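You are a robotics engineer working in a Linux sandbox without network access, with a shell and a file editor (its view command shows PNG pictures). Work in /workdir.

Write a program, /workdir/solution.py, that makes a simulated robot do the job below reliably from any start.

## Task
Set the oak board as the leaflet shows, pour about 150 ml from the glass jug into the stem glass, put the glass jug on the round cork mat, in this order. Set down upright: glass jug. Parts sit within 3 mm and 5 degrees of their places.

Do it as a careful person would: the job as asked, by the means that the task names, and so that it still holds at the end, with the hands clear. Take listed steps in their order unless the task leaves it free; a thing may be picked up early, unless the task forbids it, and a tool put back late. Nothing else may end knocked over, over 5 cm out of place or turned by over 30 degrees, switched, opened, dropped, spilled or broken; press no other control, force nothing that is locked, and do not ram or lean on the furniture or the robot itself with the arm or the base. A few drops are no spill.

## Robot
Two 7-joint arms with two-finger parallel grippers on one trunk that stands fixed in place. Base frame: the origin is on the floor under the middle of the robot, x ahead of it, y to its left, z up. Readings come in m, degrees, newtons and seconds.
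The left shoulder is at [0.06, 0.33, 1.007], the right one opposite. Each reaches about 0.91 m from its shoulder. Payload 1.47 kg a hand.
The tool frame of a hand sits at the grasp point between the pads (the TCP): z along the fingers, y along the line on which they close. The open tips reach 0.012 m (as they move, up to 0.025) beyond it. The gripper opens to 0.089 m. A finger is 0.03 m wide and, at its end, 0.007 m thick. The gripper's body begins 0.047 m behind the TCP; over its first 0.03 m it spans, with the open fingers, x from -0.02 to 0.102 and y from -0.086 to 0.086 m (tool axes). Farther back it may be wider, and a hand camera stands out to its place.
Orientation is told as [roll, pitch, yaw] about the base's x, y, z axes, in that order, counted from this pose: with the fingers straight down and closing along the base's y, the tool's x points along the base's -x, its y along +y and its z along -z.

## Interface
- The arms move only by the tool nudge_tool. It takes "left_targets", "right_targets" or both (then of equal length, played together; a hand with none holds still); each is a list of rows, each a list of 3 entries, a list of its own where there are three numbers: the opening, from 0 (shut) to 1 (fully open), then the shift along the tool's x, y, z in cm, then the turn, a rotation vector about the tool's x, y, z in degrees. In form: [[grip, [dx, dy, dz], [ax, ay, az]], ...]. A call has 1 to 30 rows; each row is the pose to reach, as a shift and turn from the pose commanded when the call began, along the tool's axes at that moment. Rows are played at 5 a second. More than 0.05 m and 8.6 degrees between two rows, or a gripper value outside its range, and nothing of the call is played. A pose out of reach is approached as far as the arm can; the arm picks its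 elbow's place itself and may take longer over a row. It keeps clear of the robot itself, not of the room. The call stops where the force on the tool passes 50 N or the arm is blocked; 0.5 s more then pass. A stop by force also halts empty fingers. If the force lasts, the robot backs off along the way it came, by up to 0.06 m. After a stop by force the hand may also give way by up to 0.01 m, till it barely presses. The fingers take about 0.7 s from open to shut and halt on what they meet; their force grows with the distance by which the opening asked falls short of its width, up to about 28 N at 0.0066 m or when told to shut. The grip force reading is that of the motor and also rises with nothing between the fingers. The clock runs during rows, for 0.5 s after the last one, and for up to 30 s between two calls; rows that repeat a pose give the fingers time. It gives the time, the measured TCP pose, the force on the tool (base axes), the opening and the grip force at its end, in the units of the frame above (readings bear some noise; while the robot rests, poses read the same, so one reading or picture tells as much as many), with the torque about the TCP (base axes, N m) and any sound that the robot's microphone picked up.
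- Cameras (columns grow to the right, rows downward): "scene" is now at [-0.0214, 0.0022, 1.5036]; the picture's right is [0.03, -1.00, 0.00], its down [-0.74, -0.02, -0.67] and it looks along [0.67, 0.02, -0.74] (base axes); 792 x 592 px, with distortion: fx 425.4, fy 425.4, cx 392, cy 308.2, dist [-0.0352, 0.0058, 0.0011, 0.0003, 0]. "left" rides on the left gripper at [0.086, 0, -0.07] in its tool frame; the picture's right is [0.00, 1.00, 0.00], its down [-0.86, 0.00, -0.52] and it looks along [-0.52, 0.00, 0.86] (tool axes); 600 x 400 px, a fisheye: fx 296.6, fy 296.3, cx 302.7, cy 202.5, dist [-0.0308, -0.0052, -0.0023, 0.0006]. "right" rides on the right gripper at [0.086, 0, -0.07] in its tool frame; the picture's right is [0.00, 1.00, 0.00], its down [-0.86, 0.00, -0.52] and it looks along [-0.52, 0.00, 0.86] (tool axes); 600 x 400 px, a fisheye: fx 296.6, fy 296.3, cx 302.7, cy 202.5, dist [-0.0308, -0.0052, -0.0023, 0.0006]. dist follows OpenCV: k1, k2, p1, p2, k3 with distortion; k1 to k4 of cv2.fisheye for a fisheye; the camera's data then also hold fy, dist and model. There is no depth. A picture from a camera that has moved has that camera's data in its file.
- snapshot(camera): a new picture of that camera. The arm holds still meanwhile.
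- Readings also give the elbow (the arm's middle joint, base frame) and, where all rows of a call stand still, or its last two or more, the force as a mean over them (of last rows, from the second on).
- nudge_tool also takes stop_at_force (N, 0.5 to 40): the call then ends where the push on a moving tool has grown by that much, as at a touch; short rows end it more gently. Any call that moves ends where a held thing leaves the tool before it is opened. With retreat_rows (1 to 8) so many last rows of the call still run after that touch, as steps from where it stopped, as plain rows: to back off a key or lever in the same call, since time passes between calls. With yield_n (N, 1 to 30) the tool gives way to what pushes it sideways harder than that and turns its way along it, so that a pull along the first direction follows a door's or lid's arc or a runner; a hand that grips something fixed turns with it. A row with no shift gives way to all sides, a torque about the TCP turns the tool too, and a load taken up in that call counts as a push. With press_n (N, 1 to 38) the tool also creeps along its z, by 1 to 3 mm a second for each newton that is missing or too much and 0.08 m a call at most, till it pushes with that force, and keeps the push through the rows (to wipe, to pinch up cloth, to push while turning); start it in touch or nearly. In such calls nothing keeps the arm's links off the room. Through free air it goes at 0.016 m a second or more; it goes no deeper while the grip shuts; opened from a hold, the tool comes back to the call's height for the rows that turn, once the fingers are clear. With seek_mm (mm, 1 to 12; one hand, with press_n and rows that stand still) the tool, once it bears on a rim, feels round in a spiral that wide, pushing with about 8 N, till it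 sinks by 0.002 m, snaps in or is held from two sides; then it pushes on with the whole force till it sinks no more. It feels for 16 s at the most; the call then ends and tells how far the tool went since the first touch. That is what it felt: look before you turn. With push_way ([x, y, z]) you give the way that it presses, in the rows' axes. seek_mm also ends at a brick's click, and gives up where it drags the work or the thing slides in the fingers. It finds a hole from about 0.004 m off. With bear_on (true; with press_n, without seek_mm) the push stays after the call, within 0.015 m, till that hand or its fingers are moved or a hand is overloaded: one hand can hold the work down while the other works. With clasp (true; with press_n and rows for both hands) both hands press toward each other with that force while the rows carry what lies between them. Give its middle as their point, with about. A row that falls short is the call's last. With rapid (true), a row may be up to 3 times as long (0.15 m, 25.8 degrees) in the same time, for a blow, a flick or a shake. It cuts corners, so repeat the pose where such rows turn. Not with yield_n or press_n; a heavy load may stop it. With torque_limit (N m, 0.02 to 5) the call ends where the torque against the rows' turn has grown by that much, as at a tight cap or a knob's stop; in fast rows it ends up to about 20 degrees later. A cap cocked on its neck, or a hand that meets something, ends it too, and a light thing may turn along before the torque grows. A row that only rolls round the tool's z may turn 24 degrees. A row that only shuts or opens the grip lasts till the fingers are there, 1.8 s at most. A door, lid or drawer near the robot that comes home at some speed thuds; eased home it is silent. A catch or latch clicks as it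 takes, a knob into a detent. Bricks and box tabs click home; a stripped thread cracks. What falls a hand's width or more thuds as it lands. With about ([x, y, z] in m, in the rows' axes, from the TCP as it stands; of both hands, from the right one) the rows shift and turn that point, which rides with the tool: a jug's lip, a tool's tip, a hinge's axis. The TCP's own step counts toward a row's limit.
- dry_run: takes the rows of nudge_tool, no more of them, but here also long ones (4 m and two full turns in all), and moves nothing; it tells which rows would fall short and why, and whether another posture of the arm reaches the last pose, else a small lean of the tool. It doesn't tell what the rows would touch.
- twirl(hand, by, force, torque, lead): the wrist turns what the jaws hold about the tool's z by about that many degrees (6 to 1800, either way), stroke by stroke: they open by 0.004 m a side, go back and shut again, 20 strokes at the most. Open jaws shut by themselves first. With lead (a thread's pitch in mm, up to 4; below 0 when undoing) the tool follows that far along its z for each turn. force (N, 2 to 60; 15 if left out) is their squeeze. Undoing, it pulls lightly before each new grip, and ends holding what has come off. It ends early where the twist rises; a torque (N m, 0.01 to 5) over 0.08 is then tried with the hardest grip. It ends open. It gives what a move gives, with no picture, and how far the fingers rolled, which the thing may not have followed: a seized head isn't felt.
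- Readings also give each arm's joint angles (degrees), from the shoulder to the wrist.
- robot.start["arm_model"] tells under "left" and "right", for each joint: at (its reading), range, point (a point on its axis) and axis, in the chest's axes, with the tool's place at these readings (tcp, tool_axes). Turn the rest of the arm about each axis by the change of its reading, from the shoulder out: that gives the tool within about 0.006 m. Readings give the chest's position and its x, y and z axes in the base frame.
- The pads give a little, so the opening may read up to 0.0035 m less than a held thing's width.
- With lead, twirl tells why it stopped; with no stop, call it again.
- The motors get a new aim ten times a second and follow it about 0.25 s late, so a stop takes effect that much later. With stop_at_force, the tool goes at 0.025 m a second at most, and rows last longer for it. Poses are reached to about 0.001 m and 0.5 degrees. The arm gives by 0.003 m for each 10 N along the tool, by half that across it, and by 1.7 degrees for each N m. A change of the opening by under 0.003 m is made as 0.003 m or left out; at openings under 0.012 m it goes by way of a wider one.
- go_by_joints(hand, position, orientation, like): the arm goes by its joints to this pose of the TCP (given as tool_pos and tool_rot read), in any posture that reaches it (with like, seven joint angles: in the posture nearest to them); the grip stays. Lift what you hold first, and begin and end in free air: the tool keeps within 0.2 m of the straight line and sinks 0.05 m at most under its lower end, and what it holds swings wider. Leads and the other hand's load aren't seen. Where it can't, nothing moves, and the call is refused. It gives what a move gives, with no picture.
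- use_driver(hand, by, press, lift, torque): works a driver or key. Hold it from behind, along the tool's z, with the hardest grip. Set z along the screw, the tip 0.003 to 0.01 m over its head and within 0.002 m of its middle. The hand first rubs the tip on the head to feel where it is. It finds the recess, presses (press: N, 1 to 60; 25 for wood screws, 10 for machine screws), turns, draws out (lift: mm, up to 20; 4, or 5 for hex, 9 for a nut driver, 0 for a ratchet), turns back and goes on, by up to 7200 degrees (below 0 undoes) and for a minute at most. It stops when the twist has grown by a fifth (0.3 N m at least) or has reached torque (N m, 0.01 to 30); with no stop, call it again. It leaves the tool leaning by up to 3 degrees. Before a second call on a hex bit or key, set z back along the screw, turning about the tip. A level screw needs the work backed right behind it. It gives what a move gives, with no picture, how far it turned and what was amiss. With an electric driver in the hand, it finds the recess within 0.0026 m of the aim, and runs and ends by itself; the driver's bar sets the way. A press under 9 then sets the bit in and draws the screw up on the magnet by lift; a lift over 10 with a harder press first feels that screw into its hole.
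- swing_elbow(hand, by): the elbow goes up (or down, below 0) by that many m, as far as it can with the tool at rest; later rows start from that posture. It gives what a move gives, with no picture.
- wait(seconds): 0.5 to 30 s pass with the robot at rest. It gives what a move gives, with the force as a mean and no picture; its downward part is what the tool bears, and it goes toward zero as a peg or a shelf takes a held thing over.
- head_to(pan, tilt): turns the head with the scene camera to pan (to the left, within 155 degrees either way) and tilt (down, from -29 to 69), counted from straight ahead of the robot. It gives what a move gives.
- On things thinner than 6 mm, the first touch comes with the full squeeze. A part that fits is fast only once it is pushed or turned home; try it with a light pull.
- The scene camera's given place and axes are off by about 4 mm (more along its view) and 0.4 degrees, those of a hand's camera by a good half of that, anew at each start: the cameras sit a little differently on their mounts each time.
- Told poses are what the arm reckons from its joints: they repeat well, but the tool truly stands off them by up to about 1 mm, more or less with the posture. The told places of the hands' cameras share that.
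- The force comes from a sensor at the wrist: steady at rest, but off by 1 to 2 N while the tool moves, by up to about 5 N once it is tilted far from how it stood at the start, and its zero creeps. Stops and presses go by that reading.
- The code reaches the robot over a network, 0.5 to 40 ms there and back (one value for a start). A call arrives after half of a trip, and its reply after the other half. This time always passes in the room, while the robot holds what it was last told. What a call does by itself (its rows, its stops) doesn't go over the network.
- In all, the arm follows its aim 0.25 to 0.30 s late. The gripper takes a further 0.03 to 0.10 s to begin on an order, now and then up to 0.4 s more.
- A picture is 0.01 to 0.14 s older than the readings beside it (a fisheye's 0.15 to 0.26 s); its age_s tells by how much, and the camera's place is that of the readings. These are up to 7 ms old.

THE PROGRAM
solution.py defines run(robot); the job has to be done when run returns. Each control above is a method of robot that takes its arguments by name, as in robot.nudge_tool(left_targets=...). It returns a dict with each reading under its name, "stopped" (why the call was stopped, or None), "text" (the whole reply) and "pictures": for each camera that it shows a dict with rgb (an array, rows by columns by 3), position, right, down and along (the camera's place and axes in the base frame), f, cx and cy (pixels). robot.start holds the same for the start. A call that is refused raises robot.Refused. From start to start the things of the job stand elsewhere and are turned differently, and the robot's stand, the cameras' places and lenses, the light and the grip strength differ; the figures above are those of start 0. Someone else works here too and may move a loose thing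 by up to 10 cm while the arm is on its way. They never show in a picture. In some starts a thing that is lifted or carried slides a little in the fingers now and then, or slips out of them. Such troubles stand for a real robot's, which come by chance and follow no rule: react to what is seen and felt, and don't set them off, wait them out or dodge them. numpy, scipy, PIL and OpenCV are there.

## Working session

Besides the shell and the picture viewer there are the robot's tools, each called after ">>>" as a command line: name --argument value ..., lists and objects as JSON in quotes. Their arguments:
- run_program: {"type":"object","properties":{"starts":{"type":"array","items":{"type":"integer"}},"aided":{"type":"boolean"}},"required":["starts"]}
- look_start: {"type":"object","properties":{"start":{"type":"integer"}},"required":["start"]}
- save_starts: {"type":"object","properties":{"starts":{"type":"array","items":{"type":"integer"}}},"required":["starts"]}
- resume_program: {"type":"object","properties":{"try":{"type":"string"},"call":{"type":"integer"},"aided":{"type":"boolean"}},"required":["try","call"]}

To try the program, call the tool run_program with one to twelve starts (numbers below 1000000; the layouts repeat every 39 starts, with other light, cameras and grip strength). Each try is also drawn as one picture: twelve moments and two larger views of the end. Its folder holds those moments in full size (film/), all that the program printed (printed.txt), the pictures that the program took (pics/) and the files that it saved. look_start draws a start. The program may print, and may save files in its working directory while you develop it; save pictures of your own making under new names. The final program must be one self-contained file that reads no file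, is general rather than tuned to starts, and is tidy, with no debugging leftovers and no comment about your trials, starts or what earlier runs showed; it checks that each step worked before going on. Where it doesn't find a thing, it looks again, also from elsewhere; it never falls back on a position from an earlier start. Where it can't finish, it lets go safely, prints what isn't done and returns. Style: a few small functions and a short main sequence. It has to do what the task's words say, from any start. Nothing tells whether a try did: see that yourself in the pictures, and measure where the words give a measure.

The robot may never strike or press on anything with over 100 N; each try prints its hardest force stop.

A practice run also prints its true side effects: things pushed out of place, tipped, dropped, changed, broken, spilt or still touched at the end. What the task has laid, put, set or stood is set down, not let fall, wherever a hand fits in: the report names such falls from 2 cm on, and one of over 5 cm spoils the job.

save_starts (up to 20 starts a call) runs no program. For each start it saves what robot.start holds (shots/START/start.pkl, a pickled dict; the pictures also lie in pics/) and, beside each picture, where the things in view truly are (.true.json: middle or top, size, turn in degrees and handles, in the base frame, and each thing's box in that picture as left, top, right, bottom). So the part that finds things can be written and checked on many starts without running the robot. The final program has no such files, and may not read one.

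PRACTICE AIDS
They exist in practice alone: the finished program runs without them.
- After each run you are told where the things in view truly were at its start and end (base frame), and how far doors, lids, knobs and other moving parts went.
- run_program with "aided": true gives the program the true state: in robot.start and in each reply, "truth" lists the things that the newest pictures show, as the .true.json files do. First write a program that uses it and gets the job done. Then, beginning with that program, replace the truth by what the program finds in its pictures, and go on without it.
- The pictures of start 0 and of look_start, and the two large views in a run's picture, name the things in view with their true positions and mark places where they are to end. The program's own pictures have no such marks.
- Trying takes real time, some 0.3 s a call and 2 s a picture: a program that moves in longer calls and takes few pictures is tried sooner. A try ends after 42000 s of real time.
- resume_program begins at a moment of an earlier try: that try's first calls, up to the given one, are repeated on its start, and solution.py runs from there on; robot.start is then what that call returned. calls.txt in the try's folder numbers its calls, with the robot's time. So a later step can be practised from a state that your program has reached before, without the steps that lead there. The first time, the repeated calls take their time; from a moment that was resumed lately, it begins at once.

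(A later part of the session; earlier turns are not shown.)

```bash
cd /workdir && cat src/35_motion.py
```

```text
def finger_outline():
    """Edges of the open fingers that stand against the background in the hand's own picture."""
    edges = np.array([[(15, 50.9, 10.5), (15, 47.4, 10.5)], [(11, 44.4, 10.35), (-11, 44.4, 10.35)],
                      [(-15, 44.75, 8), (-15, 44.75, -22)], [(15, 52.1, 0), (15, 52.1, 10)],
                      [(15, 53.05, -22), (15, 53.05, -7)]])
    return Drawing([(*line(a / 1000, b / 1000, int(norm(b - a))), DARKER)
                    for a, b in [*edges, *edges[:, ::-1] * (1, -1, 1)]], faint=0.2)


def between_pads(motion):
    """The part of a motion in the tool frame that shut fingers allow a thing."""
    return pose(rotvec_of(motion) * (0, 1, 0), motion[:3, 3] * (1, 0, 1))


class Arm:
    """One arm with its gripper and its camera."""

    def __init__(self, robot, side):
        self.robot, self.side, self.chain = robot, side, Chain(robot.start, side)
        self.outward, self.dice = 1 if side == "left" else -1, np.random.default_rng(0)
        self.opening, self.held, self.hold, self.gripped, self.visited = FULL_OPENING, None, None, 0.0, []
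        self.read(robot.start)
        sight = View(robot.start["pictures"][side]), finger_outline()
        error, _ = align([sight], lambda x, *_: inv(LENS @ nudge_of(x)), [0.002] * 3 + [0.2] * 3, WIDE)
        self.lens = LENS @ nudge_of(error)

    def read(self, reply):
        turned = Rotation.from_euler("xyz", reply[f"{self.side}_tool_rot"], degrees=True)
        self.tool = pose(turned.as_rotvec(), reply[f"{self.side}_tool_pos"]) @ turn("y", 180)
        self.q, self.width = np.radians(reply[f"{self.side}_joint angles"]), reply[f"{self.side}_width"]
        self.squeeze, stopped = reply[f"{self.side}_finger_force"], reply.get("stopped")
        if self.held and ("left the tool" in (stopped or "") or self.width < 0.003):
            lost, self.held = self.held, None
            lost.pose = self.tool @ self.hold
            raise Trouble(f"the {lost.name} slipped out of the hand", lost)
        return stopped

    def wait(self):
        """Come to rest. Gives the force of the grip."""
        self.read(self.robot.wait(seconds=0.5))
        return self.squeeze

    def play(self, path, **options):
        """Run through the poses, five a second. Tells why it stopped, if it did."""
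        for first in range(0, len(path), 30):
            rows = [[min(self.opening / FULL_OPENING, 1), list(100 * step[:3, 3]), list(np.degrees(rotvec_of(step)))]
                    for step in inv(self.tool) @ path[first:first + 30]]
            stopped = self.read(self.robot.nudge_tool(**{f"{self.side}_targets": rows}, **options))
            if stopped or apart(self.tool, path[:first + 30][-1])[0] > 0.008:
                return stopped or "out of reach"

    def move(self, *corners, length=0.02, angle=6.0, **options):
        """Go in straight legs through free air and come to rest."""
        stopped = self.play([*steps([self.tool, *corners], length, angle), corners[-1], corners[-1]], **options)
        far, wide = apart(self.tool, corners[-1])
        if stopped or far > 0.005 or wide > 3:
            raise Trouble(f"the {self.side} hand fell {1000 * far:.0f} mm and {wide:.0f} degrees short ({stopped})")

    def grip(self, opening):
        self.opening = opening
        self.play([self.tool] * 3)

    def close_on(self, thing, width, grasp):
        """Grip a thing; a soft one step by step, until the fingers just feel it. The pads centre it between them."""
        for squeeze, enough in zip(thing.squeezes, np.linspace(0.65, 0.2, len(thing.squeezes))):
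            self.grip(max(0, width - squeeze))
            if np.mean([self.wait() for _ in range(3)]) > enough and abs(self.width - width) < 0.002 + width / 10:
                off = inv(self.tool) @ thing.pose @ grasp
                self.held, self.hold, self.gripped = thing, between_pads(off) @ inv(grasp), self.width
                return
            self.grip(max(width, self.width) + self.dice.uniform(0.005, SLACK))
        raise Trouble(f"the fingers did not find the {thing.name}")

    def check_hold(self):
        """Where the fingers have closed in since they gripped, the thing has sagged to its neck: see by how much."""
        if self.width < self.gripped - 0.003 and not self.held.level:
            self.wait()
            sag, swing = grid(np.arange(0, -0.051, -0.005), (0, -8, 8))
            seen, _ = self.held.best_fit([self.look()], shift(z=sag) @ self.tool @ turn("y", swing) @ self.hold)
            self.hold, self.gripped = between_pads(inv(self.tool) @ seen @ inv(self.hold)) @ self.hold, self.width

    def foot(self):
        return (self.tool @ self.hold)[:3, 3]

    def steer(self, foot, length=0.002, **options):
        """Shift the held thing so that its foot comes to that point. Gives how far above that it ends."""
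        goal = pose(place=foot - self.foot()) @ self.tool
        self.play(steps([self.tool, goal], length), **options)
        self.wait()
        return self.foot()[2] - foot[2]

    def load(self):
        return carry_balls(self.hold, self.held.balls()) if self.held else np.zeros((0, 4))

    def balls(self, q, hand=None):
        hand = np.vstack([hand_balls(self.width), self.load()]) if hand is None else hand
        return np.concatenate([self.chain.balls(q), carry_balls(self.chain.forward(q)[0], hand)], -2)

    def solids(self):
        hand = hand_balls(self.width)
        rough = np.vstack([(0, 0, 0, 0.02 + self.width / 2), hand[hand[:, 3] > 0.01] + (0, 0, 0, 0.008), self.load()])
        return as_solids(self.balls(self.q, rough))

    def gap(self, q, solids, hand=None):
        balls = self.balls(q, hand)
        return np.minimum(clearance(solids, balls), clearance(TRUNK, balls[..., 2:, :]))

    def leg_gap(self, a, b, solids):
        """The least gap on joint moves from a to b; negative where the tool strays further than the robot lets it."""
        share = np.linspace(0, 1, 28)[:, None, None]
        trail = a + (b - a) * share
        if not trail.size:
            return np.zeros(0)
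        places = self.chain.forward(trail)[0][..., :3, 3]
        stray = norm(places - places[0] - (places[-1] - places[0]) * share, axis=-1).max(0)
        sink = places[[0, -1], :, 2].min(0) - places[..., 2].min(0)
        return np.where((stray < 0.18) & (sink < 0.04), self.gap(trail, solids).min(0), -1)

    def route(self, q, solids, wary):
        """Postures that lead to q by joint moves well clear of the solids (if wary, of the soft ones too), or None."""
        ends = np.array([self.q, q])
        balls = self.balls(ends)
        solids = [solid for solid in solids if not solid.soft or wary and clearance([solid], balls).min() > ROOM]
        margin = min(ROOM, *self.gap(ends, solids) - 0.003)
        if self.leg_gap(self.q, q[None], solids)[0] > margin:
            return [q]
        for spread in (0.15, 0.25, 0.35, 0.5, 0.7, 0.7):
            vias = self.q + (q - self.q) * self.dice.uniform(0, 1, (100, 1)) + self.dice.normal(0, spread, (100, 7))
            vias = np.vstack([vias, *self.visited[-6:]])
            vias = vias[np.isfinite(self.chain.strain(vias)) & (self.gap(vias, solids) > margin)]
            a, b = grid(np.flatnonzero(self.leg_gap(self.q, vias, solids) > margin),
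                        np.flatnonzero(self.leg_gap(vias, q, solids) > margin))
            length = norm(vias[a] - self.q, axis=1) + norm(vias[b] - vias[a], axis=1) + norm(q - vias[b], axis=1) + 2 * (a != b)
            pairs = np.column_stack([a, b])[np.argsort(length)[:100]]
            pairs = pairs[self.leg_gap(vias[pairs[:, 0]], vias[pairs[:, 1]], solids) > margin]
            if len(pairs):
                return [*vias[list(dict.fromkeys(pairs[0]))], q]

    def swing(self, q, splits=3):
        """One joint move; what the robot refuses as a whole is asked for in halves."""
        goal = self.chain.forward(q)[0]
        angles = Rotation.from_rotvec(rotvec_of(goal @ turn("y", 180))).as_euler("xyz", degrees=True)
        try:
            stopped = self.read(self.robot.go_by_joints(hand=self.side, position=list(goal[:3, 3]),
                                                        orientation=list(angles), like=list(np.degrees(q))))
        except self.robot.Refused as refusal:
            stopped = self.swing((self.q + q) / 2, splits - 1) or self.swing(q, splits - 1) if splits else refusal
        if stopped:
            raise Trouble(f"the {self.side} arm did not get there ({stopped})")

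    def jump(self, postures, solids):
        """Go to the first of the postures to which there is a free way."""
        route = next(filter(None, (self.route(q, solids, wary) for q in postures for wary in (True, False))), None)
        if route is None:
            raise Trouble(f"no free way for the {self.side} arm")
        for q in route:
            self.visited.append(self.q)
            self.swing(q)
        self.wait()

    def reach(self, goals, solids, cost=0.0):
        """Go to whichever of the goals comes easiest."""
        q, reached = self.chain.postures(goals, 4)
        cost = np.reshape(cost, (-1, 1)) + self.chain.strain(q) + 0.4 * np.abs(q - self.q).max(-1)
        able = reached & np.isfinite(cost)
        hard = [solid for solid in solids if not solid.soft]
        able[able] = self.gap(q[able], hard) > ROOM + 0.005
        q, cost = q[able], cost[able] + 3 * (self.gap(q[able], solids) < ROOM + 0.005)
        some = np.argsort(cost)[np.unique(np.int32(np.linspace(0, 1, 60, endpoint=False)[:len(q)] ** 2 * len(q)))]
        blocked = self.leg_gap(self.q, q[some], hard) < ROOM
        self.jump([*q[some[np.argsort(cost[some] + 1.5 * blocked)[:9:3]]], *q[some[~blocked][:1]]], solids)

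    def rest(self, solids):
        goals = shift(0.45, 0.5 * self.outward, 1.1) @ hand_turn(np.arange(0, 360, 45), 90)
        if not self.held and apart(self.tool, goals[0])[0] > 0.02:
            self.reach(goals, solids)

    def mask(self, view):
        balls = np.vstack([carry_balls(self.tool, hand_balls(self.width)), self.chain.balls(self.q)])
        for part in np.split(balls, [12, 14, 17, 29, 31, *range(34, len(balls))]):
            view.hide(part)

    def look(self):
        view = View(self.robot.snapshot(camera=self.side)["pictures"][self.side])
        view.pose = self.tool @ self.lens
        self.mask(view)
        return view

    def peek(self, spot, reach, elevation, solids, across=()):
        """A picture of the spot from about that distance and elevation, with little in the way, and across those directions."""
        heading, higher, further, roll = grid(np.arange(-120, 121, 15), (0, 12, 24), (1, 1.35, 1.8, 2.4), (0, 90, 180, 270))
        cameras = pose(place=spot) @ hand_turn(heading, elevation + higher, roll) @ shift(z=-reach * further)
        sights = cameras[:, :3, 2]
        lines = np.insert(spot - sights[:, None] * np.arange(0.02, 0.2, 0.015)[:, None], 3, 0.02, 2)
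        tall = [solid for solid in solids if not solid.soft and distance(solid, spot) > 0 and solid.pose[2, 3] > TABLE + 0.015]
        hidden = clearance(tall, lines[:, :, None]) < 0
        alike = sum(np.abs(sights @ unit(direction)) ** 3 for direction in across)
        tools = cameras @ turn("x", -6) @ inv(LENS)
        low = tools[:, 2, 3] < 2 * spot[2] - TABLE + 0.02
        cost = higher / 20 + 2 * further + np.minimum(0.6 * hidden.sum(1), 3) + 5 * alike + low
        self.reach(tools, solids, cost + self.dice.uniform(0, 0.5, len(cost)))
        return self.look()
```

```bash
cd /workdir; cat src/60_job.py
```

```text
# ---------------------------------------------------------------- handling

HOPS = turn("z", 137.5 * np.arange(16)) @ shift(0.00045 * np.arange(16) ** 0.5)  # a spiral round the aim


def seize(table, thing, plan):
    """Go up to the thing, see that it is still there, and grip it."""
    arm, thing.pose = plan.arm, plan.placed
    table.rest(table.other(arm))
    arm.jump([plan.posture], table.solids(arm))
    arm.grip(plan.width + SLACK)
    arm.move(thing.pose @ plan.grasp @ BACK, stop_at_force=6)
    arm.wait()
    before, views = arm.tool, [arm.look()]
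    if not table.follow(thing, views, 0.3 * LEVEL) and not table.board.takes(thing):
        raise Trouble(f"the {thing.name} is no longer where it was", thing)
    table.review(views, thing)
    try:
        arm.move(thing.pose @ plan.grasp, length=0.005, stop_at_force=5)
        arm.close_on(thing, plan.width, plan.grasp)
    except Trouble:
        arm.move(before, length=0.008)
        raise


def take(table, thing, plan):
    """Grip the thing and lift it; of a softly held one, see that it comes along."""
    arm = plan.arm
    seize(table, thing, plan)
    arm.move(shift(z=0.015) @ arm.tool, length=0.004)
    if arm.opening:
        seen, _ = thing.best_fit([arm.look()], (arm.tool @ arm.hold, thing.pose), 0.3)
        if thing.middle(seen)[2] < thing.middle(thing.pose)[2] + 0.006:
            let_go(arm, thing.pose)
            raise Trouble(f"the {thing.name} did not come along")
    arm.move(LIFT @ thing.pose @ plan.grasp, length=0.012)


def bring(table, arm, goals):
    """Carry the held thing over the goal that comes easiest, and give that; None if the arm reaches none."""
    arm.check_hold()
    cost, postures = setting_down(table, arm.held, goals, arm, arm.width, inv(arm.hold)[None])
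    best = np.argmin(cost)
    if np.isinf(cost.min()):
        return None
    table.rest(table.other(arm))
    if arm.held.level:
        arm.move(*way_over(arm.tool, LIFT @ goals[best] @ inv(arm.hold)), length=0.012, angle=3)
    else:
        arm.jump(postures[:, best], table.solids(arm))
    return goals[best]


def hover(arm, goal, height):
    arm.check_hold()
    arm.move(shift(z=height) @ goal @ inv(arm.hold), length=0.012, stop_at_force=5)
    arm.wait()


def aim(table, arm, goal, base):
    """Come down over the goal with the hand's camera on the base. Gives the error of that hand."""
    views = []
    for height in (0.11, 0.075, 0.04):
        hover(arm, goal, height)
        views.append(arm.look())
    return table.anchor(views, base)


def dip(arm, watch, mouth):
    """Lower the held part some way into its hole. Tells whether it went in.
    A firmly held part stops the hand where it meets the rim; a softly held one slides up in the fingers."""
    arm.steer(np.r_[mouth[:2], max(mouth[2], arm.foot()[2]) + 0.003])
    for depth in (0.003, 0.009):
        arm.steer(mouth - (0, 0, depth), 0.0008, stop_at_force=2.5)
        if arm.opening:
            watch.has_slid()
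        if arm.foot()[2] > mouth[2] - 0.7 * depth:
            return False
    return True


def enter_hole(arm, watch, goal):
    """Find the hole by dips close round the aim. A softly held part has to be in sight for that."""
    for _ in range(2 if watch else 0):
        hover(arm, goal, HOLE_DEPTH + 0.012)
        watch.has_slid()
    mouths = (goal @ shift(z=HOLE_DEPTH) @ HOPS)[:, :3, 3]
    return (not arm.opening or watch.shown) and any(dip(arm, watch, mouth) for mouth in mouths)


def release(arm, goal):
    """Lower the held thing until it bears, and let go. A firm grip feels that; a soft one lets it slide."""
    foot = np.r_[arm.foot()[:2], goal[2, 3] + stand_off(arm.held, arm.width, inv(arm.hold))]
    beyond = 0.001 if arm.opening else 0.03
    if all(arm.steer(foot - (0, 0, beyond), 0.0012, stop_at_force=force) > beyond + short
           for force, short in ((2, 0.003), (3, 0.02))):
        raise Trouble(f"the {arm.held.name} does not go down")
    let_go(arm, goal)


def let_go(arm, placed):
    """Open the fingers, first only so far that they still keep the thing from toppling, and draw back.
    If it has sagged between them, they go down to where they took it, lest it hang on them."""
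    arm.held.pose, arm.held, width = placed, None, arm.width
    sag = 0 if arm.opening else arm.foot()[2] - placed[2, 3]
    arm.grip(width + 0.005)
    if sag > 0.003:
        arm.steer(arm.foot() - (0, 0, sag), stop_at_force=3)
    for _ in range(3):
        arm.wait()
    arm.grip(width + SLACK)
    arm.move(arm.tool @ BACK, length=0.008)
    arm.move(RISE @ arm.tool)
    arm.grip(FULL_OPENING)


def set_down(table, arm, goals, base=None):
    """Set the held thing down at one of the goals; precisely, if they lie on a base. Tells whether that worked."""
    for slack in (0.005, 0.007, 0.01, 0.015):
        goal = bring(table, arm, goals)
        if goal is None:
            break
        error = aim(table, arm, goal, base)
        hover(arm, error @ goal, 0.04)
        watch = arm.held.props and Watch(table, arm, base, error)
        slid = watch and watch.has_slid(slack)
        ready = not slid and (base is not table.board or arm.held.drop or enter_hole(arm, watch, error @ goal))
        table.rest(table.other(arm))
        if ready:
            release(arm, error @ goal)
            return True
        arm.move(shift(z=0.09) @ arm.tool, length=0.012)
        if not slid:
            break
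    return False


def put_aside(table, arm):
    """Set the held thing down on a free spot or where it was; if it hangs so that nothing else will do, a little aslant."""
    spots, across = (*table.parking(arm.held), arm.held.pose), np.radians(arm.hold[1, :3])
    if not any(set_down(table, arm, spot @ SPINS @ pose(slant * across)) for slant in (0, 5, -5, 10, -10) for spot in spots):
        raise Trouble(f"no place to put the {arm.held.name} aside")


def fetch(table, thing, afterwards):
    """Take the thing so that the rest can be done. Where it lies badly for that, only set it down in a better way,
    or, where one move won't do for that, at least in another."""
    plan = plan_pick(table, thing, thing.pose, afterwards)
    if plan.arm:
        return take(table, thing, plan)
    for spot in sorted(table.parking(thing), key=lambda spot: max(EASY, plan_pick(table, thing, spot, afterwards).cost)):
        goals = spot[None] if thing is table.jug else spot @ SPINS
        plan = plan_pick(table, thing, thing.pose, partial(setting_down, table, thing, goals), thing.makeshifts)
        if plan.arm:
            take(table, thing, plan)
            return set_down(table, plan.arm, goals)
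    raise Trouble(f"no way to take the {thing.name}")


def guide(table, thing, sides, goal):
    """Take a thing that stands in its hole at the top, from one of those sides, and move it toward the goal."""
    plan, way = plan_guiding(table, thing, sides, goal)
    seize(table, thing, plan)
    plan.arm.move(*(thing.pose @ way @ inv(thing.pose) @ plan.arm.tool), length=0.002)
    let_go(plan.arm, thing.pose @ way[-1])


# ---------------------------------------------------------------- the job

PORTION, ROUNDS, SETBACKS = 150, 40, 10  # millilitres; the most rounds and setbacks for one step


def put(table, thing, base):
    """One round of putting a thing at its place. Tells whether it is seen to be there."""
    arm = table.holder(thing)
    if arm and not set_down(table, arm, base.seat(thing) @ SPINS, base):
        put_aside(table, arm)
    table.inspect(thing, base)
    if base.seats(thing):
        return True
    seat = base.seat(thing)
    if isinstance(thing, Straw) and base.takes(thing):  # it leans in its hole: stand it on its foot
        sides = table.arms[0].dice.uniform(0, 360, 14)
        guide(table, thing, sides, pose(rotvec_of(upright(thing.pose)), seat[:3, 3] - (0, 0, 0.0015)))
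    else:
        fetch(table, thing, partial(setting_down, table, thing, seat @ SPINS))


def face(table, scoop, board):
    """One round of setting the scoop and turning it in its hole, from above, until it opens to the front."""
    if not put(table, scoop, board):
        return False
    wrong = np.degrees(rotvec_of(inv(scoop.pose) @ board.seat(scoop))[2])
    if abs(wrong) < 2:
        return True
    guide(table, scoop, (-15, 0, 15, 165, 180, 195), scoop.pose @ turn("z", wrong))


def pour(table):
    """One round of pouring. Tells whether enough is in the glass."""
    jug, glass, arm = table.jug, table.glass, table.holder(table.jug)
    if not table.board.takes(glass):
        table.inspect(glass, table.board)
        raise Trouble("the glass was not seen in its place")
    if not arm:
        table.inspect(jug)
        fetch(table, jug, partial(pouring, table))
        return False
    cost, headings = pouring(table, arm, arm.width, inv(arm.hold)[None])
    if np.isinf(cost.min()):
        return put_aside(table, arm)

    def tools(tilts):
        return pour_poses(glass, headings[np.argmin(cost)], tilts)[:, 0] @ inv(arm.hold)

    watcher = table.other(arm)
    table.rest(watcher)
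    arm.move(*way_over(arm.tool, tools([0])[0]), length=0.012, angle=3)
    swept = carry_balls(tools([30, 60, 90]), np.vstack([hand_balls(arm.width)[-7:], arm.load()]))
    view = watcher.peek(glass.pose[:3, 3] + (0, 0, 0.125), 0.19, 12, table.solids(watcher) + as_solids(swept))
    if not table.follow(glass, [view], 0.2 * LEVEL):
        table.inspect(glass, table.board)
        return False
    jug.shape = jug.drained
    return tip(arm, tools, lambda: glass.filling(watcher.look()))


def tip(arm, tools, filling):
    """Tip the jug until the portion is in the glass, then right it. A stream that dries up comes back
    in a gush, so the jug keeps turning all the time."""
    tilt, lacking = 0, PORTION - filling()
    try:
        while lacking > 9 and tilt < 92:
            tilt, before = max(40, tilt + 0.7), tilt
            stopped = arm.play(tools(np.linspace(before, tilt, 2 + int(tilt - before) // 2)[1:]))
            if stopped:
                raise Trouble(f"the jug can't be tipped ({stopped})")
            lacking = PORTION - filling()
    finally:
        if arm.held:
            arm.play(tools(np.linspace(tilt, 0, 25)[1:]))
    poured = filling()
    print(f"{poured:.0f} ml are in the glass.")
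    return poured > PORTION - 20


def recover(table, stray):
    """Lift the hands clear, and look for what has strayed."""
    for arm in table.arms:
        if arm.tool[2, 3] < TABLE + 0.2:
            arm.play(steps([arm.tool, shift(z=TABLE + 0.21 - arm.tool[2, 3]) @ arm.tool], 0.01))
        if not arm.held and arm.opening < FULL_OPENING:
            arm.grip(FULL_OPENING)
    if stray in table.parts and table.board.takes(stray):
        table.inspect(stray, table.board)
    elif stray:
        table.seek(stray)
    if stray is table.jug:
        table.inspect(stray)


def persist(table, step):
    """Repeat a step until it is done. Tells whether it is."""
    last, table.setbacks = None, 0
    for _ in range(ROUNDS):
        try:
            if last:
                recover(table, getattr(last, "stray", None))
            if step():
                return True
            last = None
        except (Trouble, table.robot.Refused, ValueError) as trouble:
            print(f"Trouble: {trouble}")
            last, table.setbacks = trouble, table.setbacks + 1
        if table.setbacks == SETBACKS:
            break
    return False


def clear_hands(table):
    """Set down whatever is still held, and take the arms out of the way."""
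    for arm in table.arms:
        if arm.held:
            put_aside(table, arm)
    table.rest()
    return True


def steps_of(table):
    """The steps of the job by name, in their order."""
    job = {"find everything": table.survey}
    for part in table.parts:
        job[f"set the {part.name}"] = partial(face if part is table.scoop else put, table, part, table.board)
    job["pour 150 ml"] = partial(pour, table)
    job["put the jug on the cork mat"] = partial(put, table, table.jug, table.cork)
    job["see that the straws still stand"] = lambda: all(put(table, straw, table.board) for straw in table.parts[-2:])
    return job


def run(robot):
    table = Table(robot)
    job = steps_of(table)
    undone = list(job)
    while undone and persist(table, job[undone[0]]):
        undone.pop(0)
    if not persist(table, partial(clear_hands, table)):
        undone.append("clear the hands")
    print("Not done: " + ", ".join(undone) if undone else "Done.")
```

```bash
cd /workdir && cat src/10_geometry.py src/30_arm.py src/50_plan.py; cat probe_j.py; cat probe490.py
```

```text
"""Set the smoothie board as its leaflet shows, pour 150 ml, put the jug on the cork mat.

Lengths are in metres. A pose is a 4 x 4 matrix in the base frame; most helpers take stacks of them.
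"""
from collections import namedtuple
from copy import copy
from functools import partial
from itertools import product

import cv2
import numpy as np
from numpy.linalg import inv, norm
from scipy.ndimage import gaussian_filter1d
from scipy.spatial import cKDTree
from scipy.spatial.transform import Rotation


class Trouble(Exception):
    """A step did not work. The message tells what was seen or felt; stray is a thing that has to be looked for."""

    def __init__(self, message, stray=None):
        super().__init__(message)
        self.stray = stray


# ---------------------------------------------------------------- geometry

def pose(rotvec=(0, 0, 0), place=(0, 0, 0)):
    rotvec, place = np.broadcast_arrays(np.asarray(rotvec, float), np.asarray(place, float))
    out = np.zeros(place.shape[:-1] + (4, 4))
    out[..., :3, :3] = Rotation.from_rotvec(rotvec.reshape(-1, 3).copy()).as_matrix().reshape(place.shape + (3,))
    out[..., :3, 3], out[..., 3, 3] = place, 1
    return out


def shift(x=0.0, y=0.0, z=0.0):
    return pose(place=np.stack(np.broadcast_arrays(x, y, z), -1))


def turn(axis, degrees):
    return pose(np.radians(degrees)[..., None] * np.eye(3)["xyz".index(axis)])


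def rotvec_of(poses):
    return Rotation.from_matrix(poses[..., :3, :3].reshape(-1, 3, 3)).as_rotvec().reshape(poses.shape[:-2] + (3,))


def carry(poses, points):
    """Points given in the frames of poses, told in the outer frame."""
    return points @ np.swapaxes(poses[..., :3, :3], -1, -2) + poses[..., None, :3, 3]


def unit(v):
    return v / (norm(v, axis=-1, keepdims=True) + 1e-12)


def grid(*ranges):
    return [g.ravel() for g in np.meshgrid(*ranges, indexing="ij")]


def apart(a, b):
    """Distance and angle (degrees) between poses."""
    return norm(a[..., :3, 3] - b[..., :3, 3], axis=-1), np.degrees(norm(rotvec_of(inv(a) @ b), axis=-1))


def tilt_of(poses):
    return np.degrees(np.arccos(np.clip(poses[..., 2, 2], -1, 1)))


def upright(placed):
    """The pose, set straight by the least turn."""
    return pose(np.radians(tilt_of(placed)) * unit(np.cross(placed[:3, 2], (0, 0, 1))), placed[:3, 3]) @ pose(rotvec_of(placed))


def steps(corners, length=0.02, angle=6.0):
    """Poses along straight legs through the corners, without the first corner."""
    out = []
    for a, b in zip(corners, corners[1:]):
        far, wide = apart(a, b)
        count = int(max(np.max(far) / length, np.max(wide) / angle)) + 1
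        twist, way = rotvec_of(inv(a) @ b), b[..., :3, 3] - a[..., :3, 3]
        out += [pose(place=way * t) @ a @ pose(twist * t) for t in np.arange(1, count + 1) / count]
    return np.array(out)


def hand_turn(heading, pitch, flip=0):
    """Fingers toward the heading and pitched down; the camera is on top, or below with flip 180."""
    return turn("z", heading) @ turn("y", np.add(pitch, 90)) @ turn("z", np.add(flip, 180))


Solid = namedtuple("Solid", "pose half soft", defaults=[False])  # a soft one is only kept out of where that can be done


def distance(solid, points):
    """Signed distance to a box (three half sizes), a cylinder (radius, half height) or a ball (radius)."""
    local = (points - solid.pose[:3, 3]) @ solid.pose[:3, :3]
    folded = 4 - len(solid.half)
    local = np.concatenate([norm(local[..., :folded], axis=-1, keepdims=True), local[..., folded:]], -1)
    out = np.abs(local) - solid.half
    return norm(np.maximum(out, 0), axis=-1) + np.minimum(out.max(-1), 0)


def clearance(solids, balls, enough=0.05):
    """Least gap between the solids and each set of balls (x, y, z, radius), counted up to enough."""
    flat = balls.reshape(-1, 4)
    gap = np.full(len(flat), enough)
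    for solid in solids:
        offset = flat[:, :3] - solid.pose[:3, 3]
        near = np.einsum("ij,ij->i", offset, offset) < (norm(solid.half) + flat[:, 3] + enough) ** 2
        gap[near] = np.minimum(gap[near], distance(solid, flat[near, :3]) - flat[near, 3])
    return gap.reshape(balls.shape[:-1]).min(-1)


def as_solids(balls):
    return [Solid(pose(place=ball[:3]), ball[3:]) for ball in balls.reshape(-1, 4)]


def carry_balls(poses, balls):
    centres = carry(poses, balls[:, :3])
    return np.concatenate([centres, np.broadcast_to(balls[:, 3:], centres.shape[:-1] + (1,))], -1)


# ---------------------------------------------------------------- the arms

FULL_OPENING, SLACK, ROOM = 0.089, 0.012, 0.025  # slack: by how much the fingers open beyond a thing; room: kept on the way
LENS = shift(0.086, 0, -0.07) @ turn("y", -31.13) @ turn("z", 90)
EASY_JOINTS = np.radians([[-70, 110], [-60, 95], [-50, 50], [25, 160], [-130, 130], [-80, 165], [0, 0]])
TRUNK = [Solid(shift(-0.1, 0, 1.1), (0.09, 0.5)), Solid(shift(-0.04, 0, 1.5), (0.1, 0.08)),
         Solid(shift(0.06, 0.33, 0.9), (0.085, 0.18)), Solid(shift(0.06, -0.33, 0.9), (0.085, 0.18))]


def tip_reach(opening):
    """How far the fingertips stand beyond the TCP; they swing on links 55 mm long."""
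    return np.sqrt(0.055 ** 2 - (opening / 2 - 0.009) ** 2) - 0.03


def hand_balls(opening):
    """Balls that fill the fingers, their links, the body, the camera and the flange, in the tool frame."""
    y, z = opening / 2, tip_reach(opening)
    half = [(x, y + r, z - back, r) for back, r in ((0.003, 0.0035), (0.014, 0.0055), (0.025, 0.006), (0.036, 0.006))
            for x in (r - 0.016, 0, 0.016 - r)]
    half += [(0, y + 0.016, z - 0.052, 0.017), (0, 0.8 * y + 0.037, z - 0.072, 0.017), (0, y / 2 + 0.045, -0.08, 0.016),
             (0, 0.028, -0.069, 0.026), (0, 0.025, -0.1, 0.032)]
    middle = [(0, 0, -0.069, 0.026), (0.09, 0, -0.086, 0.026), (0.055, 0, -0.105, 0.016), (-0.04, 0, -0.098, 0.028),
              (0, 0, -0.14, 0.05), (0, 0, -0.2, 0.05), (0, 0, -0.25, 0.055)]
    return np.vstack([half, np.multiply(half, (1, -1, 1, 1)), middle])


class Chain:
    """Kinematics of one arm, for stacks of joint angles (radians)."""

    def __init__(self, start, side):
        model = start["arm_model"][side]
        self.chest = pose(Rotation.from_matrix(np.transpose(start["chest axes"])).as_rotvec(), start["chest position"])
        self.zero, self.limits = np.radians(model["at"]), np.radians(model["range"])
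        self.points, self.axes = np.array(model["point"]), unit(np.array(model["axis"]))
        self.tool = pose(Rotation.from_matrix(np.transpose(model["tool_axes"])).as_rotvec(), model["tcp"])
        self.samples = np.random.default_rng(0).uniform(*EASY_JOINTS.T, (40000, 7))
        self.index = cKDTree(self.key(self.forward(self.samples)[0]))

    @staticmethod
    def key(tools):
        return np.concatenate([tools[..., :3, 3] - 0.25 * tools[..., :3, 2], 0.2 * tools[..., :3, 2]], -1)

    def forward(self, q):
        """The tool's pose, and each joint's point and axis."""
        rot, origin = np.broadcast_to(self.chest[:3, :3], q.shape[:-1] + (3, 3)), self.chest[:3, 3]
        points, axes = [], []
        for j, (point, axis) in enumerate(zip(self.points, self.axes)):
            points.append(rot @ point + origin)
            axes.append(rot @ axis)
            angle, cross = (q[..., j] - self.zero[j])[..., None, None], np.cross(np.eye(3), axis)
            rot = rot @ (np.eye(3) + np.sin(angle) * cross + (1 - np.cos(angle)) * (cross @ cross))
            origin = points[-1] - rot @ point
        frame = pose(place=origin)
        frame[..., :3, :3] = rot
        return frame @ self.tool, np.stack(points, -2), np.stack(axes, -2)

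    def solve(self, q, goals, rounds=2):
        """The least change of q that reaches the goals, as the controller picks it, and whether it does."""
        for left in range(rounds, -1, -1):
            tools, points, axes = self.forward(q)
            miss = np.concatenate([goals[..., :3, 3] - tools[..., :3, 3], 0.3 * rotvec_of(goals @ inv(tools))], -1)
            if not left:
                return q, norm(miss, axis=-1) < 0.001
            rows = np.concatenate([np.cross(axes, tools[..., None, :3, 3] - points), 0.3 * axes], -1)
            step = (rows @ np.linalg.solve(np.swapaxes(rows, -1, -2) @ rows + 2e-5 * np.eye(6), miss[..., None]))[..., 0]
            q = q + step / np.maximum(1, np.abs(step).max(-1, keepdims=True) / 0.5)

    def postures(self, goals, count=10):
        """Several postures for each goal, and which of them reach it."""
        q = self.samples[self.index.query(self.key(goals), count)[1]]
        tools, _, axes = self.forward(q)
        goals = goals[..., None, :, :]
        q[..., 6] = np.sum(rotvec_of(goals @ inv(tools)) * axes[..., 6, :], -1)
        q, reached = self.solve(q, goals, 7)
        return (q + np.pi) % (2 * np.pi) - np.pi, reached

    def follow(self, q, path):
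        """The postures along a path of tool poses, and whether all of it is reached without a lurch."""
        trail, good = [q], True
        for goal in path:
            q, reached = self.solve(q, goal)
            good = good & reached & (np.abs(q - trail[-1]).max(-1) < 0.35)
            trail.append(q)
        return np.array(trail), good

    def strain(self, q):
        """How awkward a posture is: near a joint's end, stretched, or with the elbow swung far over."""
        room = np.degrees(np.minimum(q - self.limits[:, 0], self.limits[:, 1] - q).min(-1))
        room = np.minimum(room, np.degrees(q[..., 3]) - 24)
        return np.where(room < 4, np.inf, (np.maximum(0, 25 - room) / 18) ** 2 + 0.2 * q[..., 2] ** 2 + 0.05 * q[..., 4] ** 2)

    def balls(self, q):
        """Balls that fill the upper arm (the first two), the forearm and the wrist."""
        _, points, axes = self.forward(q)
        shoulder, elbow, wrist = points[..., 1, :], points[..., 3, :], points[..., 5, :]
        bend = wrist + axes[..., 4, :] * 0.7 * np.sum((elbow - wrist) * axes[..., 4, :], -1, keepdims=True)
        centres = [(shoulder + points[..., 2, :]) / 2, elbow, bend, (2 * bend + wrist) / 3, (bend + 2 * wrist) / 3, wrist]
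        radii = np.broadcast_to([[0.09], [0.095], [0.07], [0.06], [0.075], [0.075]], q.shape[:-1] + (6, 1))
        return np.concatenate([np.stack(centres, -2), radii], -1)


# ---------------------------------------------------------------- choosing grips and ways

SPINS = turn("z", np.arange(0, 360, 15))
BACK, RISE, LIFT = shift(z=-0.06), shift(z=0.07), shift(z=0.12)
EASY = 4  # the cost below which a plan is good enough
Plan = namedtuple("Plan", "cost arm width placed grasp posture")


def way_in(grasps):
    """From above, along the fingers to the grasps, then straight up. Setting down goes the other way."""
    return np.concatenate([[RISE @ grasps @ BACK], steps([RISE @ grasps @ BACK, grasps @ BACK, grasps, LIFT @ grasps], 0.031)])


def way_over(start, end):
    """The corners of a way over the top of all that stands on the board."""
    start, end = np.broadcast_arrays(start, end)
    return [start, *(shift(z=TABLE + 0.31 - low[..., 2, 3]) @ low for low in (start, end)), end]


def appraise(table, arm, thing, width, paths, posture=None):
    """What each path costs (infinite if the arm can't follow it freely), and the posture to begin it in."""
    floor, uprights = table.floor(), table.uprights(thing)
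    hand = np.vstack([hand_balls(width)[np.r_[:9, 17:26]], hand_balls(width + SLACK)])
    hand[:, 3] += 0.005 * (hand[:, 3] > 0.02)
    cost, starts, live = np.zeros(paths.shape[1]), np.zeros((paths.shape[1], 7)), np.arange(paths.shape[1])
    for step in np.argsort(paths[:, 0, 2, 3]):
        balls = carry_balls(paths[step, live], hand)
        gap = np.where(clearance(floor, balls, 0.002) > 0.001, clearance(uprights, balls), 0)
        cost[live] = np.maximum(cost[live], (0.03 if step in (0, len(paths) - 1) else 0.012) / np.maximum(gap, 1e-6))
        live = live[gap > 0.003]
    out = np.full(len(cost), np.inf)
    if len(live):
        if posture is None:
            q, reached = arm.chain.postures(paths[0, live], 3)
            posture = q[np.arange(len(q)), np.argmin(np.where(reached, arm.chain.strain(q), np.inf), 1)]
        starts[live] = posture
        trail, good = arm.chain.follow(starts[live], paths[:, live])
        good &= arm.gap(trail[::2], floor + uprights, hand[-3:]).min(0) > 0.02
        out[live] = np.where(good, cost[live] + arm.chain.strain(trail).max(0), np.inf)
    return out + arm.dice.uniform(0, 0.7 * table.setbacks, len(out)), starts  # after setbacks, other ways get their turn


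def carrying(table, thing, arm, width, grasps, placed, tools):
    """What it costs to carry a thing upright to paths of tool poses (steps by grasps by choices) and along them,
    from where it is placed, or else from where the hand is."""
    first = arm.tool[None, None, None] if placed is None else way_in(placed @ grasps[:, None])
    paths = np.concatenate([first + 0 * tools[0], steps(way_over(first[-1], tools[0]), 0.03, 8), tools])
    cost, _ = appraise(table, arm, thing, width, paths.reshape(len(paths), -1, 4, 4), arm.q if placed is None else None)
    return cost.reshape(len(grasps), -1)


def stand_off(thing, width, grasps):
    """How far over the floor of its hole a thing has to be let go, since the fingers don't fit in."""
    balls = carry_balls(grasps, hand_balls(width))
    return np.clip(HOLE_DEPTH + 0.002 - (balls[..., 2] - balls[..., 3]).min(-1), 0.002, thing.drop)


def setting_down(table, thing, goals, arm, width, grasps, placed=None):
    """For each grasp and goal: what it costs to set the thing down so, and the posture to begin that in."""
    drops = stand_off(thing, width, grasps)[:, None]
    tools = shift(z=drops) @ goals @ grasps[:, None]
    across = 2 * np.maximum(0, 0.2 + arm.outward * tools[..., 1, 2])  # the other hand needs room to watch
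    if thing.level:
        return across + carrying(table, thing, arm, width, grasps, placed, way_in(tools)[::-1]), None
    tools = tools.reshape(-1, 4, 4)
    _, first, back = np.unique(np.round(tools * 2000).astype(int), axis=0, return_index=True, return_inverse=True)
    cost, starts = appraise(table, arm, thing, width, way_in(tools[first])[::-1])
    back = back.reshape(len(grasps), -1)
    return across + cost[back] + 150 * drops, starts[back]


def pour_poses(glass, headings, tilts):
    """The jug at these tilts, with its lip over the glass."""
    back, up = np.interp(tilts, (0, 30), (0.06, 0.008)), np.interp(tilts, (30, 45, 60, 85), (0.065, 0.042, 0.029, 0.018))
    tipped = shift(-back, 0, glass.height + up) @ turn("y", tilts) @ shift(-0.045, 0, -Jug.height)
    return pose(place=glass.pose[:3, 3]) @ turn("z", headings) @ tipped[:, None]


def pouring(table, arm, width, grasps, placed=None):
    """For each grasp and heading of the spout: what it costs to pour so and go on to the cork mat, and the heading."""
    jug, headings = table.jug, np.arange(0, 360, 15)
    jugs = pour_poses(table.glass, headings, np.arange(0, 90, 6))
    gap = clearance(table.uprights(jug, table.glass), carry_balls(jugs, jug.balls())).min(0)
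    free, steady = gap > 0.008, (np.abs(grasps[:, 1, 1]) < 0.4) & (grasps[:, 2, 2] > -0.55)  # else it swings between the pads
    cost = np.full((len(grasps), free.sum()), np.inf)
    if free.any() and steady.any():
        last = setting_down(table, jug, table.cork.seat(jug) @ SPINS, arm, width, grasps[steady], placed)[0].min(1, keepdims=True)
        tools = jugs[:, None, free] @ grasps[steady, None]
        cost[steady] = carrying(table, jug, arm, width, grasps[steady], placed, tools) + 0.012 / gap[free] + 0.3 * last
    return cost, headings[free]


def grasps_of(thing, placed, hold):
    """The grips from all sides, one of them the top side, without those where the hand meets the thing itself."""
    top = turn("z", np.degrees(np.arctan2(*-placed[2, 1::-1])) * (tilt_of(placed) > 5))
    grasps = (top @ SPINS[:, None] @ hold.tools).reshape(-1, 4, 4)
    free = clearance(thing.body, carry_balls(grasps, hand_balls(hold.width))) > -0.001
    for back in (0, 0.015, 0.03):
        free &= clearance(thing.body, carry_balls(grasps @ shift(z=-back), hand_balls(hold.width + SLACK))) > 0.002
    return grasps[free]


def plan_pick(table, thing, lying, afterwards, makeshifts=()):
    """The best way to take the thing from where it is lying; afterwards tells what the rest then costs."""
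    best = Plan(np.inf, *[None] * 5)
    near = table.nearest(lying[:3, 3])
    for arm, hold in product((near, table.other(near)), (*thing.holds, *makeshifts)):
        for placed in lying @ thing.ends:
            grasps = grasps_of(thing, placed, hold)
            cost, starts = appraise(table, arm, thing, hold.width, way_in(placed @ grasps))
            cost += 1.5 * (hold is not thing.holds[0])
            able = np.flatnonzero(cost < best.cost)
            if len(able):
                cost[able] += afterwards(arm, hold.width, grasps[able], placed)[0].min(1)
                i = np.argmin(cost)
                best = min(best, Plan(cost[i], arm, hold.width, placed, grasps[i], starts[i]), key=lambda plan: plan.cost)
        if best.cost < EASY:
            break
    return best


def plan_guiding(table, thing, sides, goal):
    """How to take a standing thing at its top from one of those sides and move it to the goal,
    or part of the way; and the steps of that."""
    grasps, near = (turn("z", sides)[:, None] @ thing.top.tools).reshape(-1, 4, 4), table.nearest(thing.pose[:3, 3])
    whole = np.array([thing.pose, *steps([thing.pose, goal], angle=5)])
    for part, arm in product((1, 2, 4), (near, table.other(near))):
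        way = whole[:1 + max(1, len(whole) // part)]
        tools = way[:, None] @ grasps
        paths = np.concatenate([way_in(tools[0])[:-4], tools, way_in(tools[-1])[-5::-1]])
        cost, starts = appraise(table, arm, thing, thing.top.width, paths)
        i = np.argmin(cost)
        if np.isfinite(cost[i]):
            return Plan(cost[i], arm, thing.top.width, thing.pose, grasps[i], starts[i]), inv(thing.pose) @ way
    raise Trouble(f"no way to the top of the {thing.name}")


# ---- dev: log of joint moves
import pickle
_M = []
def run(robot):
    class R:
        start, Refused = robot.start, robot.Refused
        def __getattr__(s, n): return getattr(robot, n)
        def go_by_joints(s, **k):
            a = robot.wait(seconds=0.5)
            try: r = robot.go_by_joints(**k)
            except robot.Refused as e: _M.append((k, a[k['hand'] + '_joint angles'], None, 0, str(e))); raise
            _M.append((k, a[k['hand'] + '_joint angles'], r[k['hand'] + '_joint angles'], r['time'] - a['time'], r['text'])); return r
    table = Table(R())
    table.survey()
    dice = np.random.default_rng(1)
    Arm.look = lambda a: None
    try:
        for i in range(110):
            thing = table.loose[dice.integers(len(table.loose))]
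            spot = thing.middle(thing.pose if i % 2 or thing is table.jug else table.board.seat(thing))
            arm = table.nearest(spot); table.rest(table.other(arm))
            try: arm.peek(spot, 0.22 + thing.height / 2, dice.choice([35, 65]), table.solids(arm), [dice.normal(size=3), arm.tool[:3, 2]])
            except Trouble as e: print(e)
    finally:
        pickle.dump(_M, open('moves.pkl', 'wb'))


# ---- dev: how near does a joint move really pass the glass?
import pickle
np.set_printoptions(precision=1, suppress=True, linewidth=200)
def run(robot):
    first = pickle.load(open('/workdir/shots/490/start.pkl', 'rb'))
    class R:
        start, Refused = first, robot.Refused
        def __getattr__(s, n): return getattr(robot, n)
    arm = Arm(R(), 'left'); arm.wait(); c = arm.chain
    g = Glass('glass'); g.pose = shift(.644, .199, .75)
    def gap(a, b):
        q = a + (b - a) * np.linspace(0, 1, 100)[:, None]
        return 1000 * clearance(g.solids(), carry_balls(c.forward(q)[0], hand_balls(.089)), 0.1).min()
    def up(q, dz): return c.solve(q, shift(z=dz) @ c.forward(q)[0], 8)[0]
    def stands():
        t = [x for x in robot.snapshot(camera='scene')['truth'] if 'stem' in x['name']]
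        return np.round(1000 * np.array(t[0]['centre'])) if t else None
    q0, q1 = arm.q, np.radians([-15.4, -16.2, 2.7, 160.3, -48.1, 10.6, -116.9])
    for dz, legs in PASSES:
        if dz or arm.q is not q0:
            arm.swing(up(q0, 0.12)); arm.swing(up(q0, dz)); arm.wait()
        a, b = arm.q, up(q1, dz); t0 = robot.wait(seconds=0.5)['time']
        for k in range(1, legs + 1): arm.swing(a + (b - a) * k / legs)
        t1 = robot.wait(seconds=0.5)['time']; e = arm.q
        arm.swing(up(arm.q, 0.14)); s = stands()
        print('dz', dz, 'legs', legs, 'gap %.0f %.0f' % (gap(a, b), gap(a, e)), '%.1fs' % (t1 - t0), np.degrees(e), s)
        if s is not None and s[2] < 830: break
PASSES = [(0, 1), (-0.005, 1), (-0.01, 1), (-0.015, 1), (-0.02, 1), (-0.025, 1), (-0.03, 1)]
```

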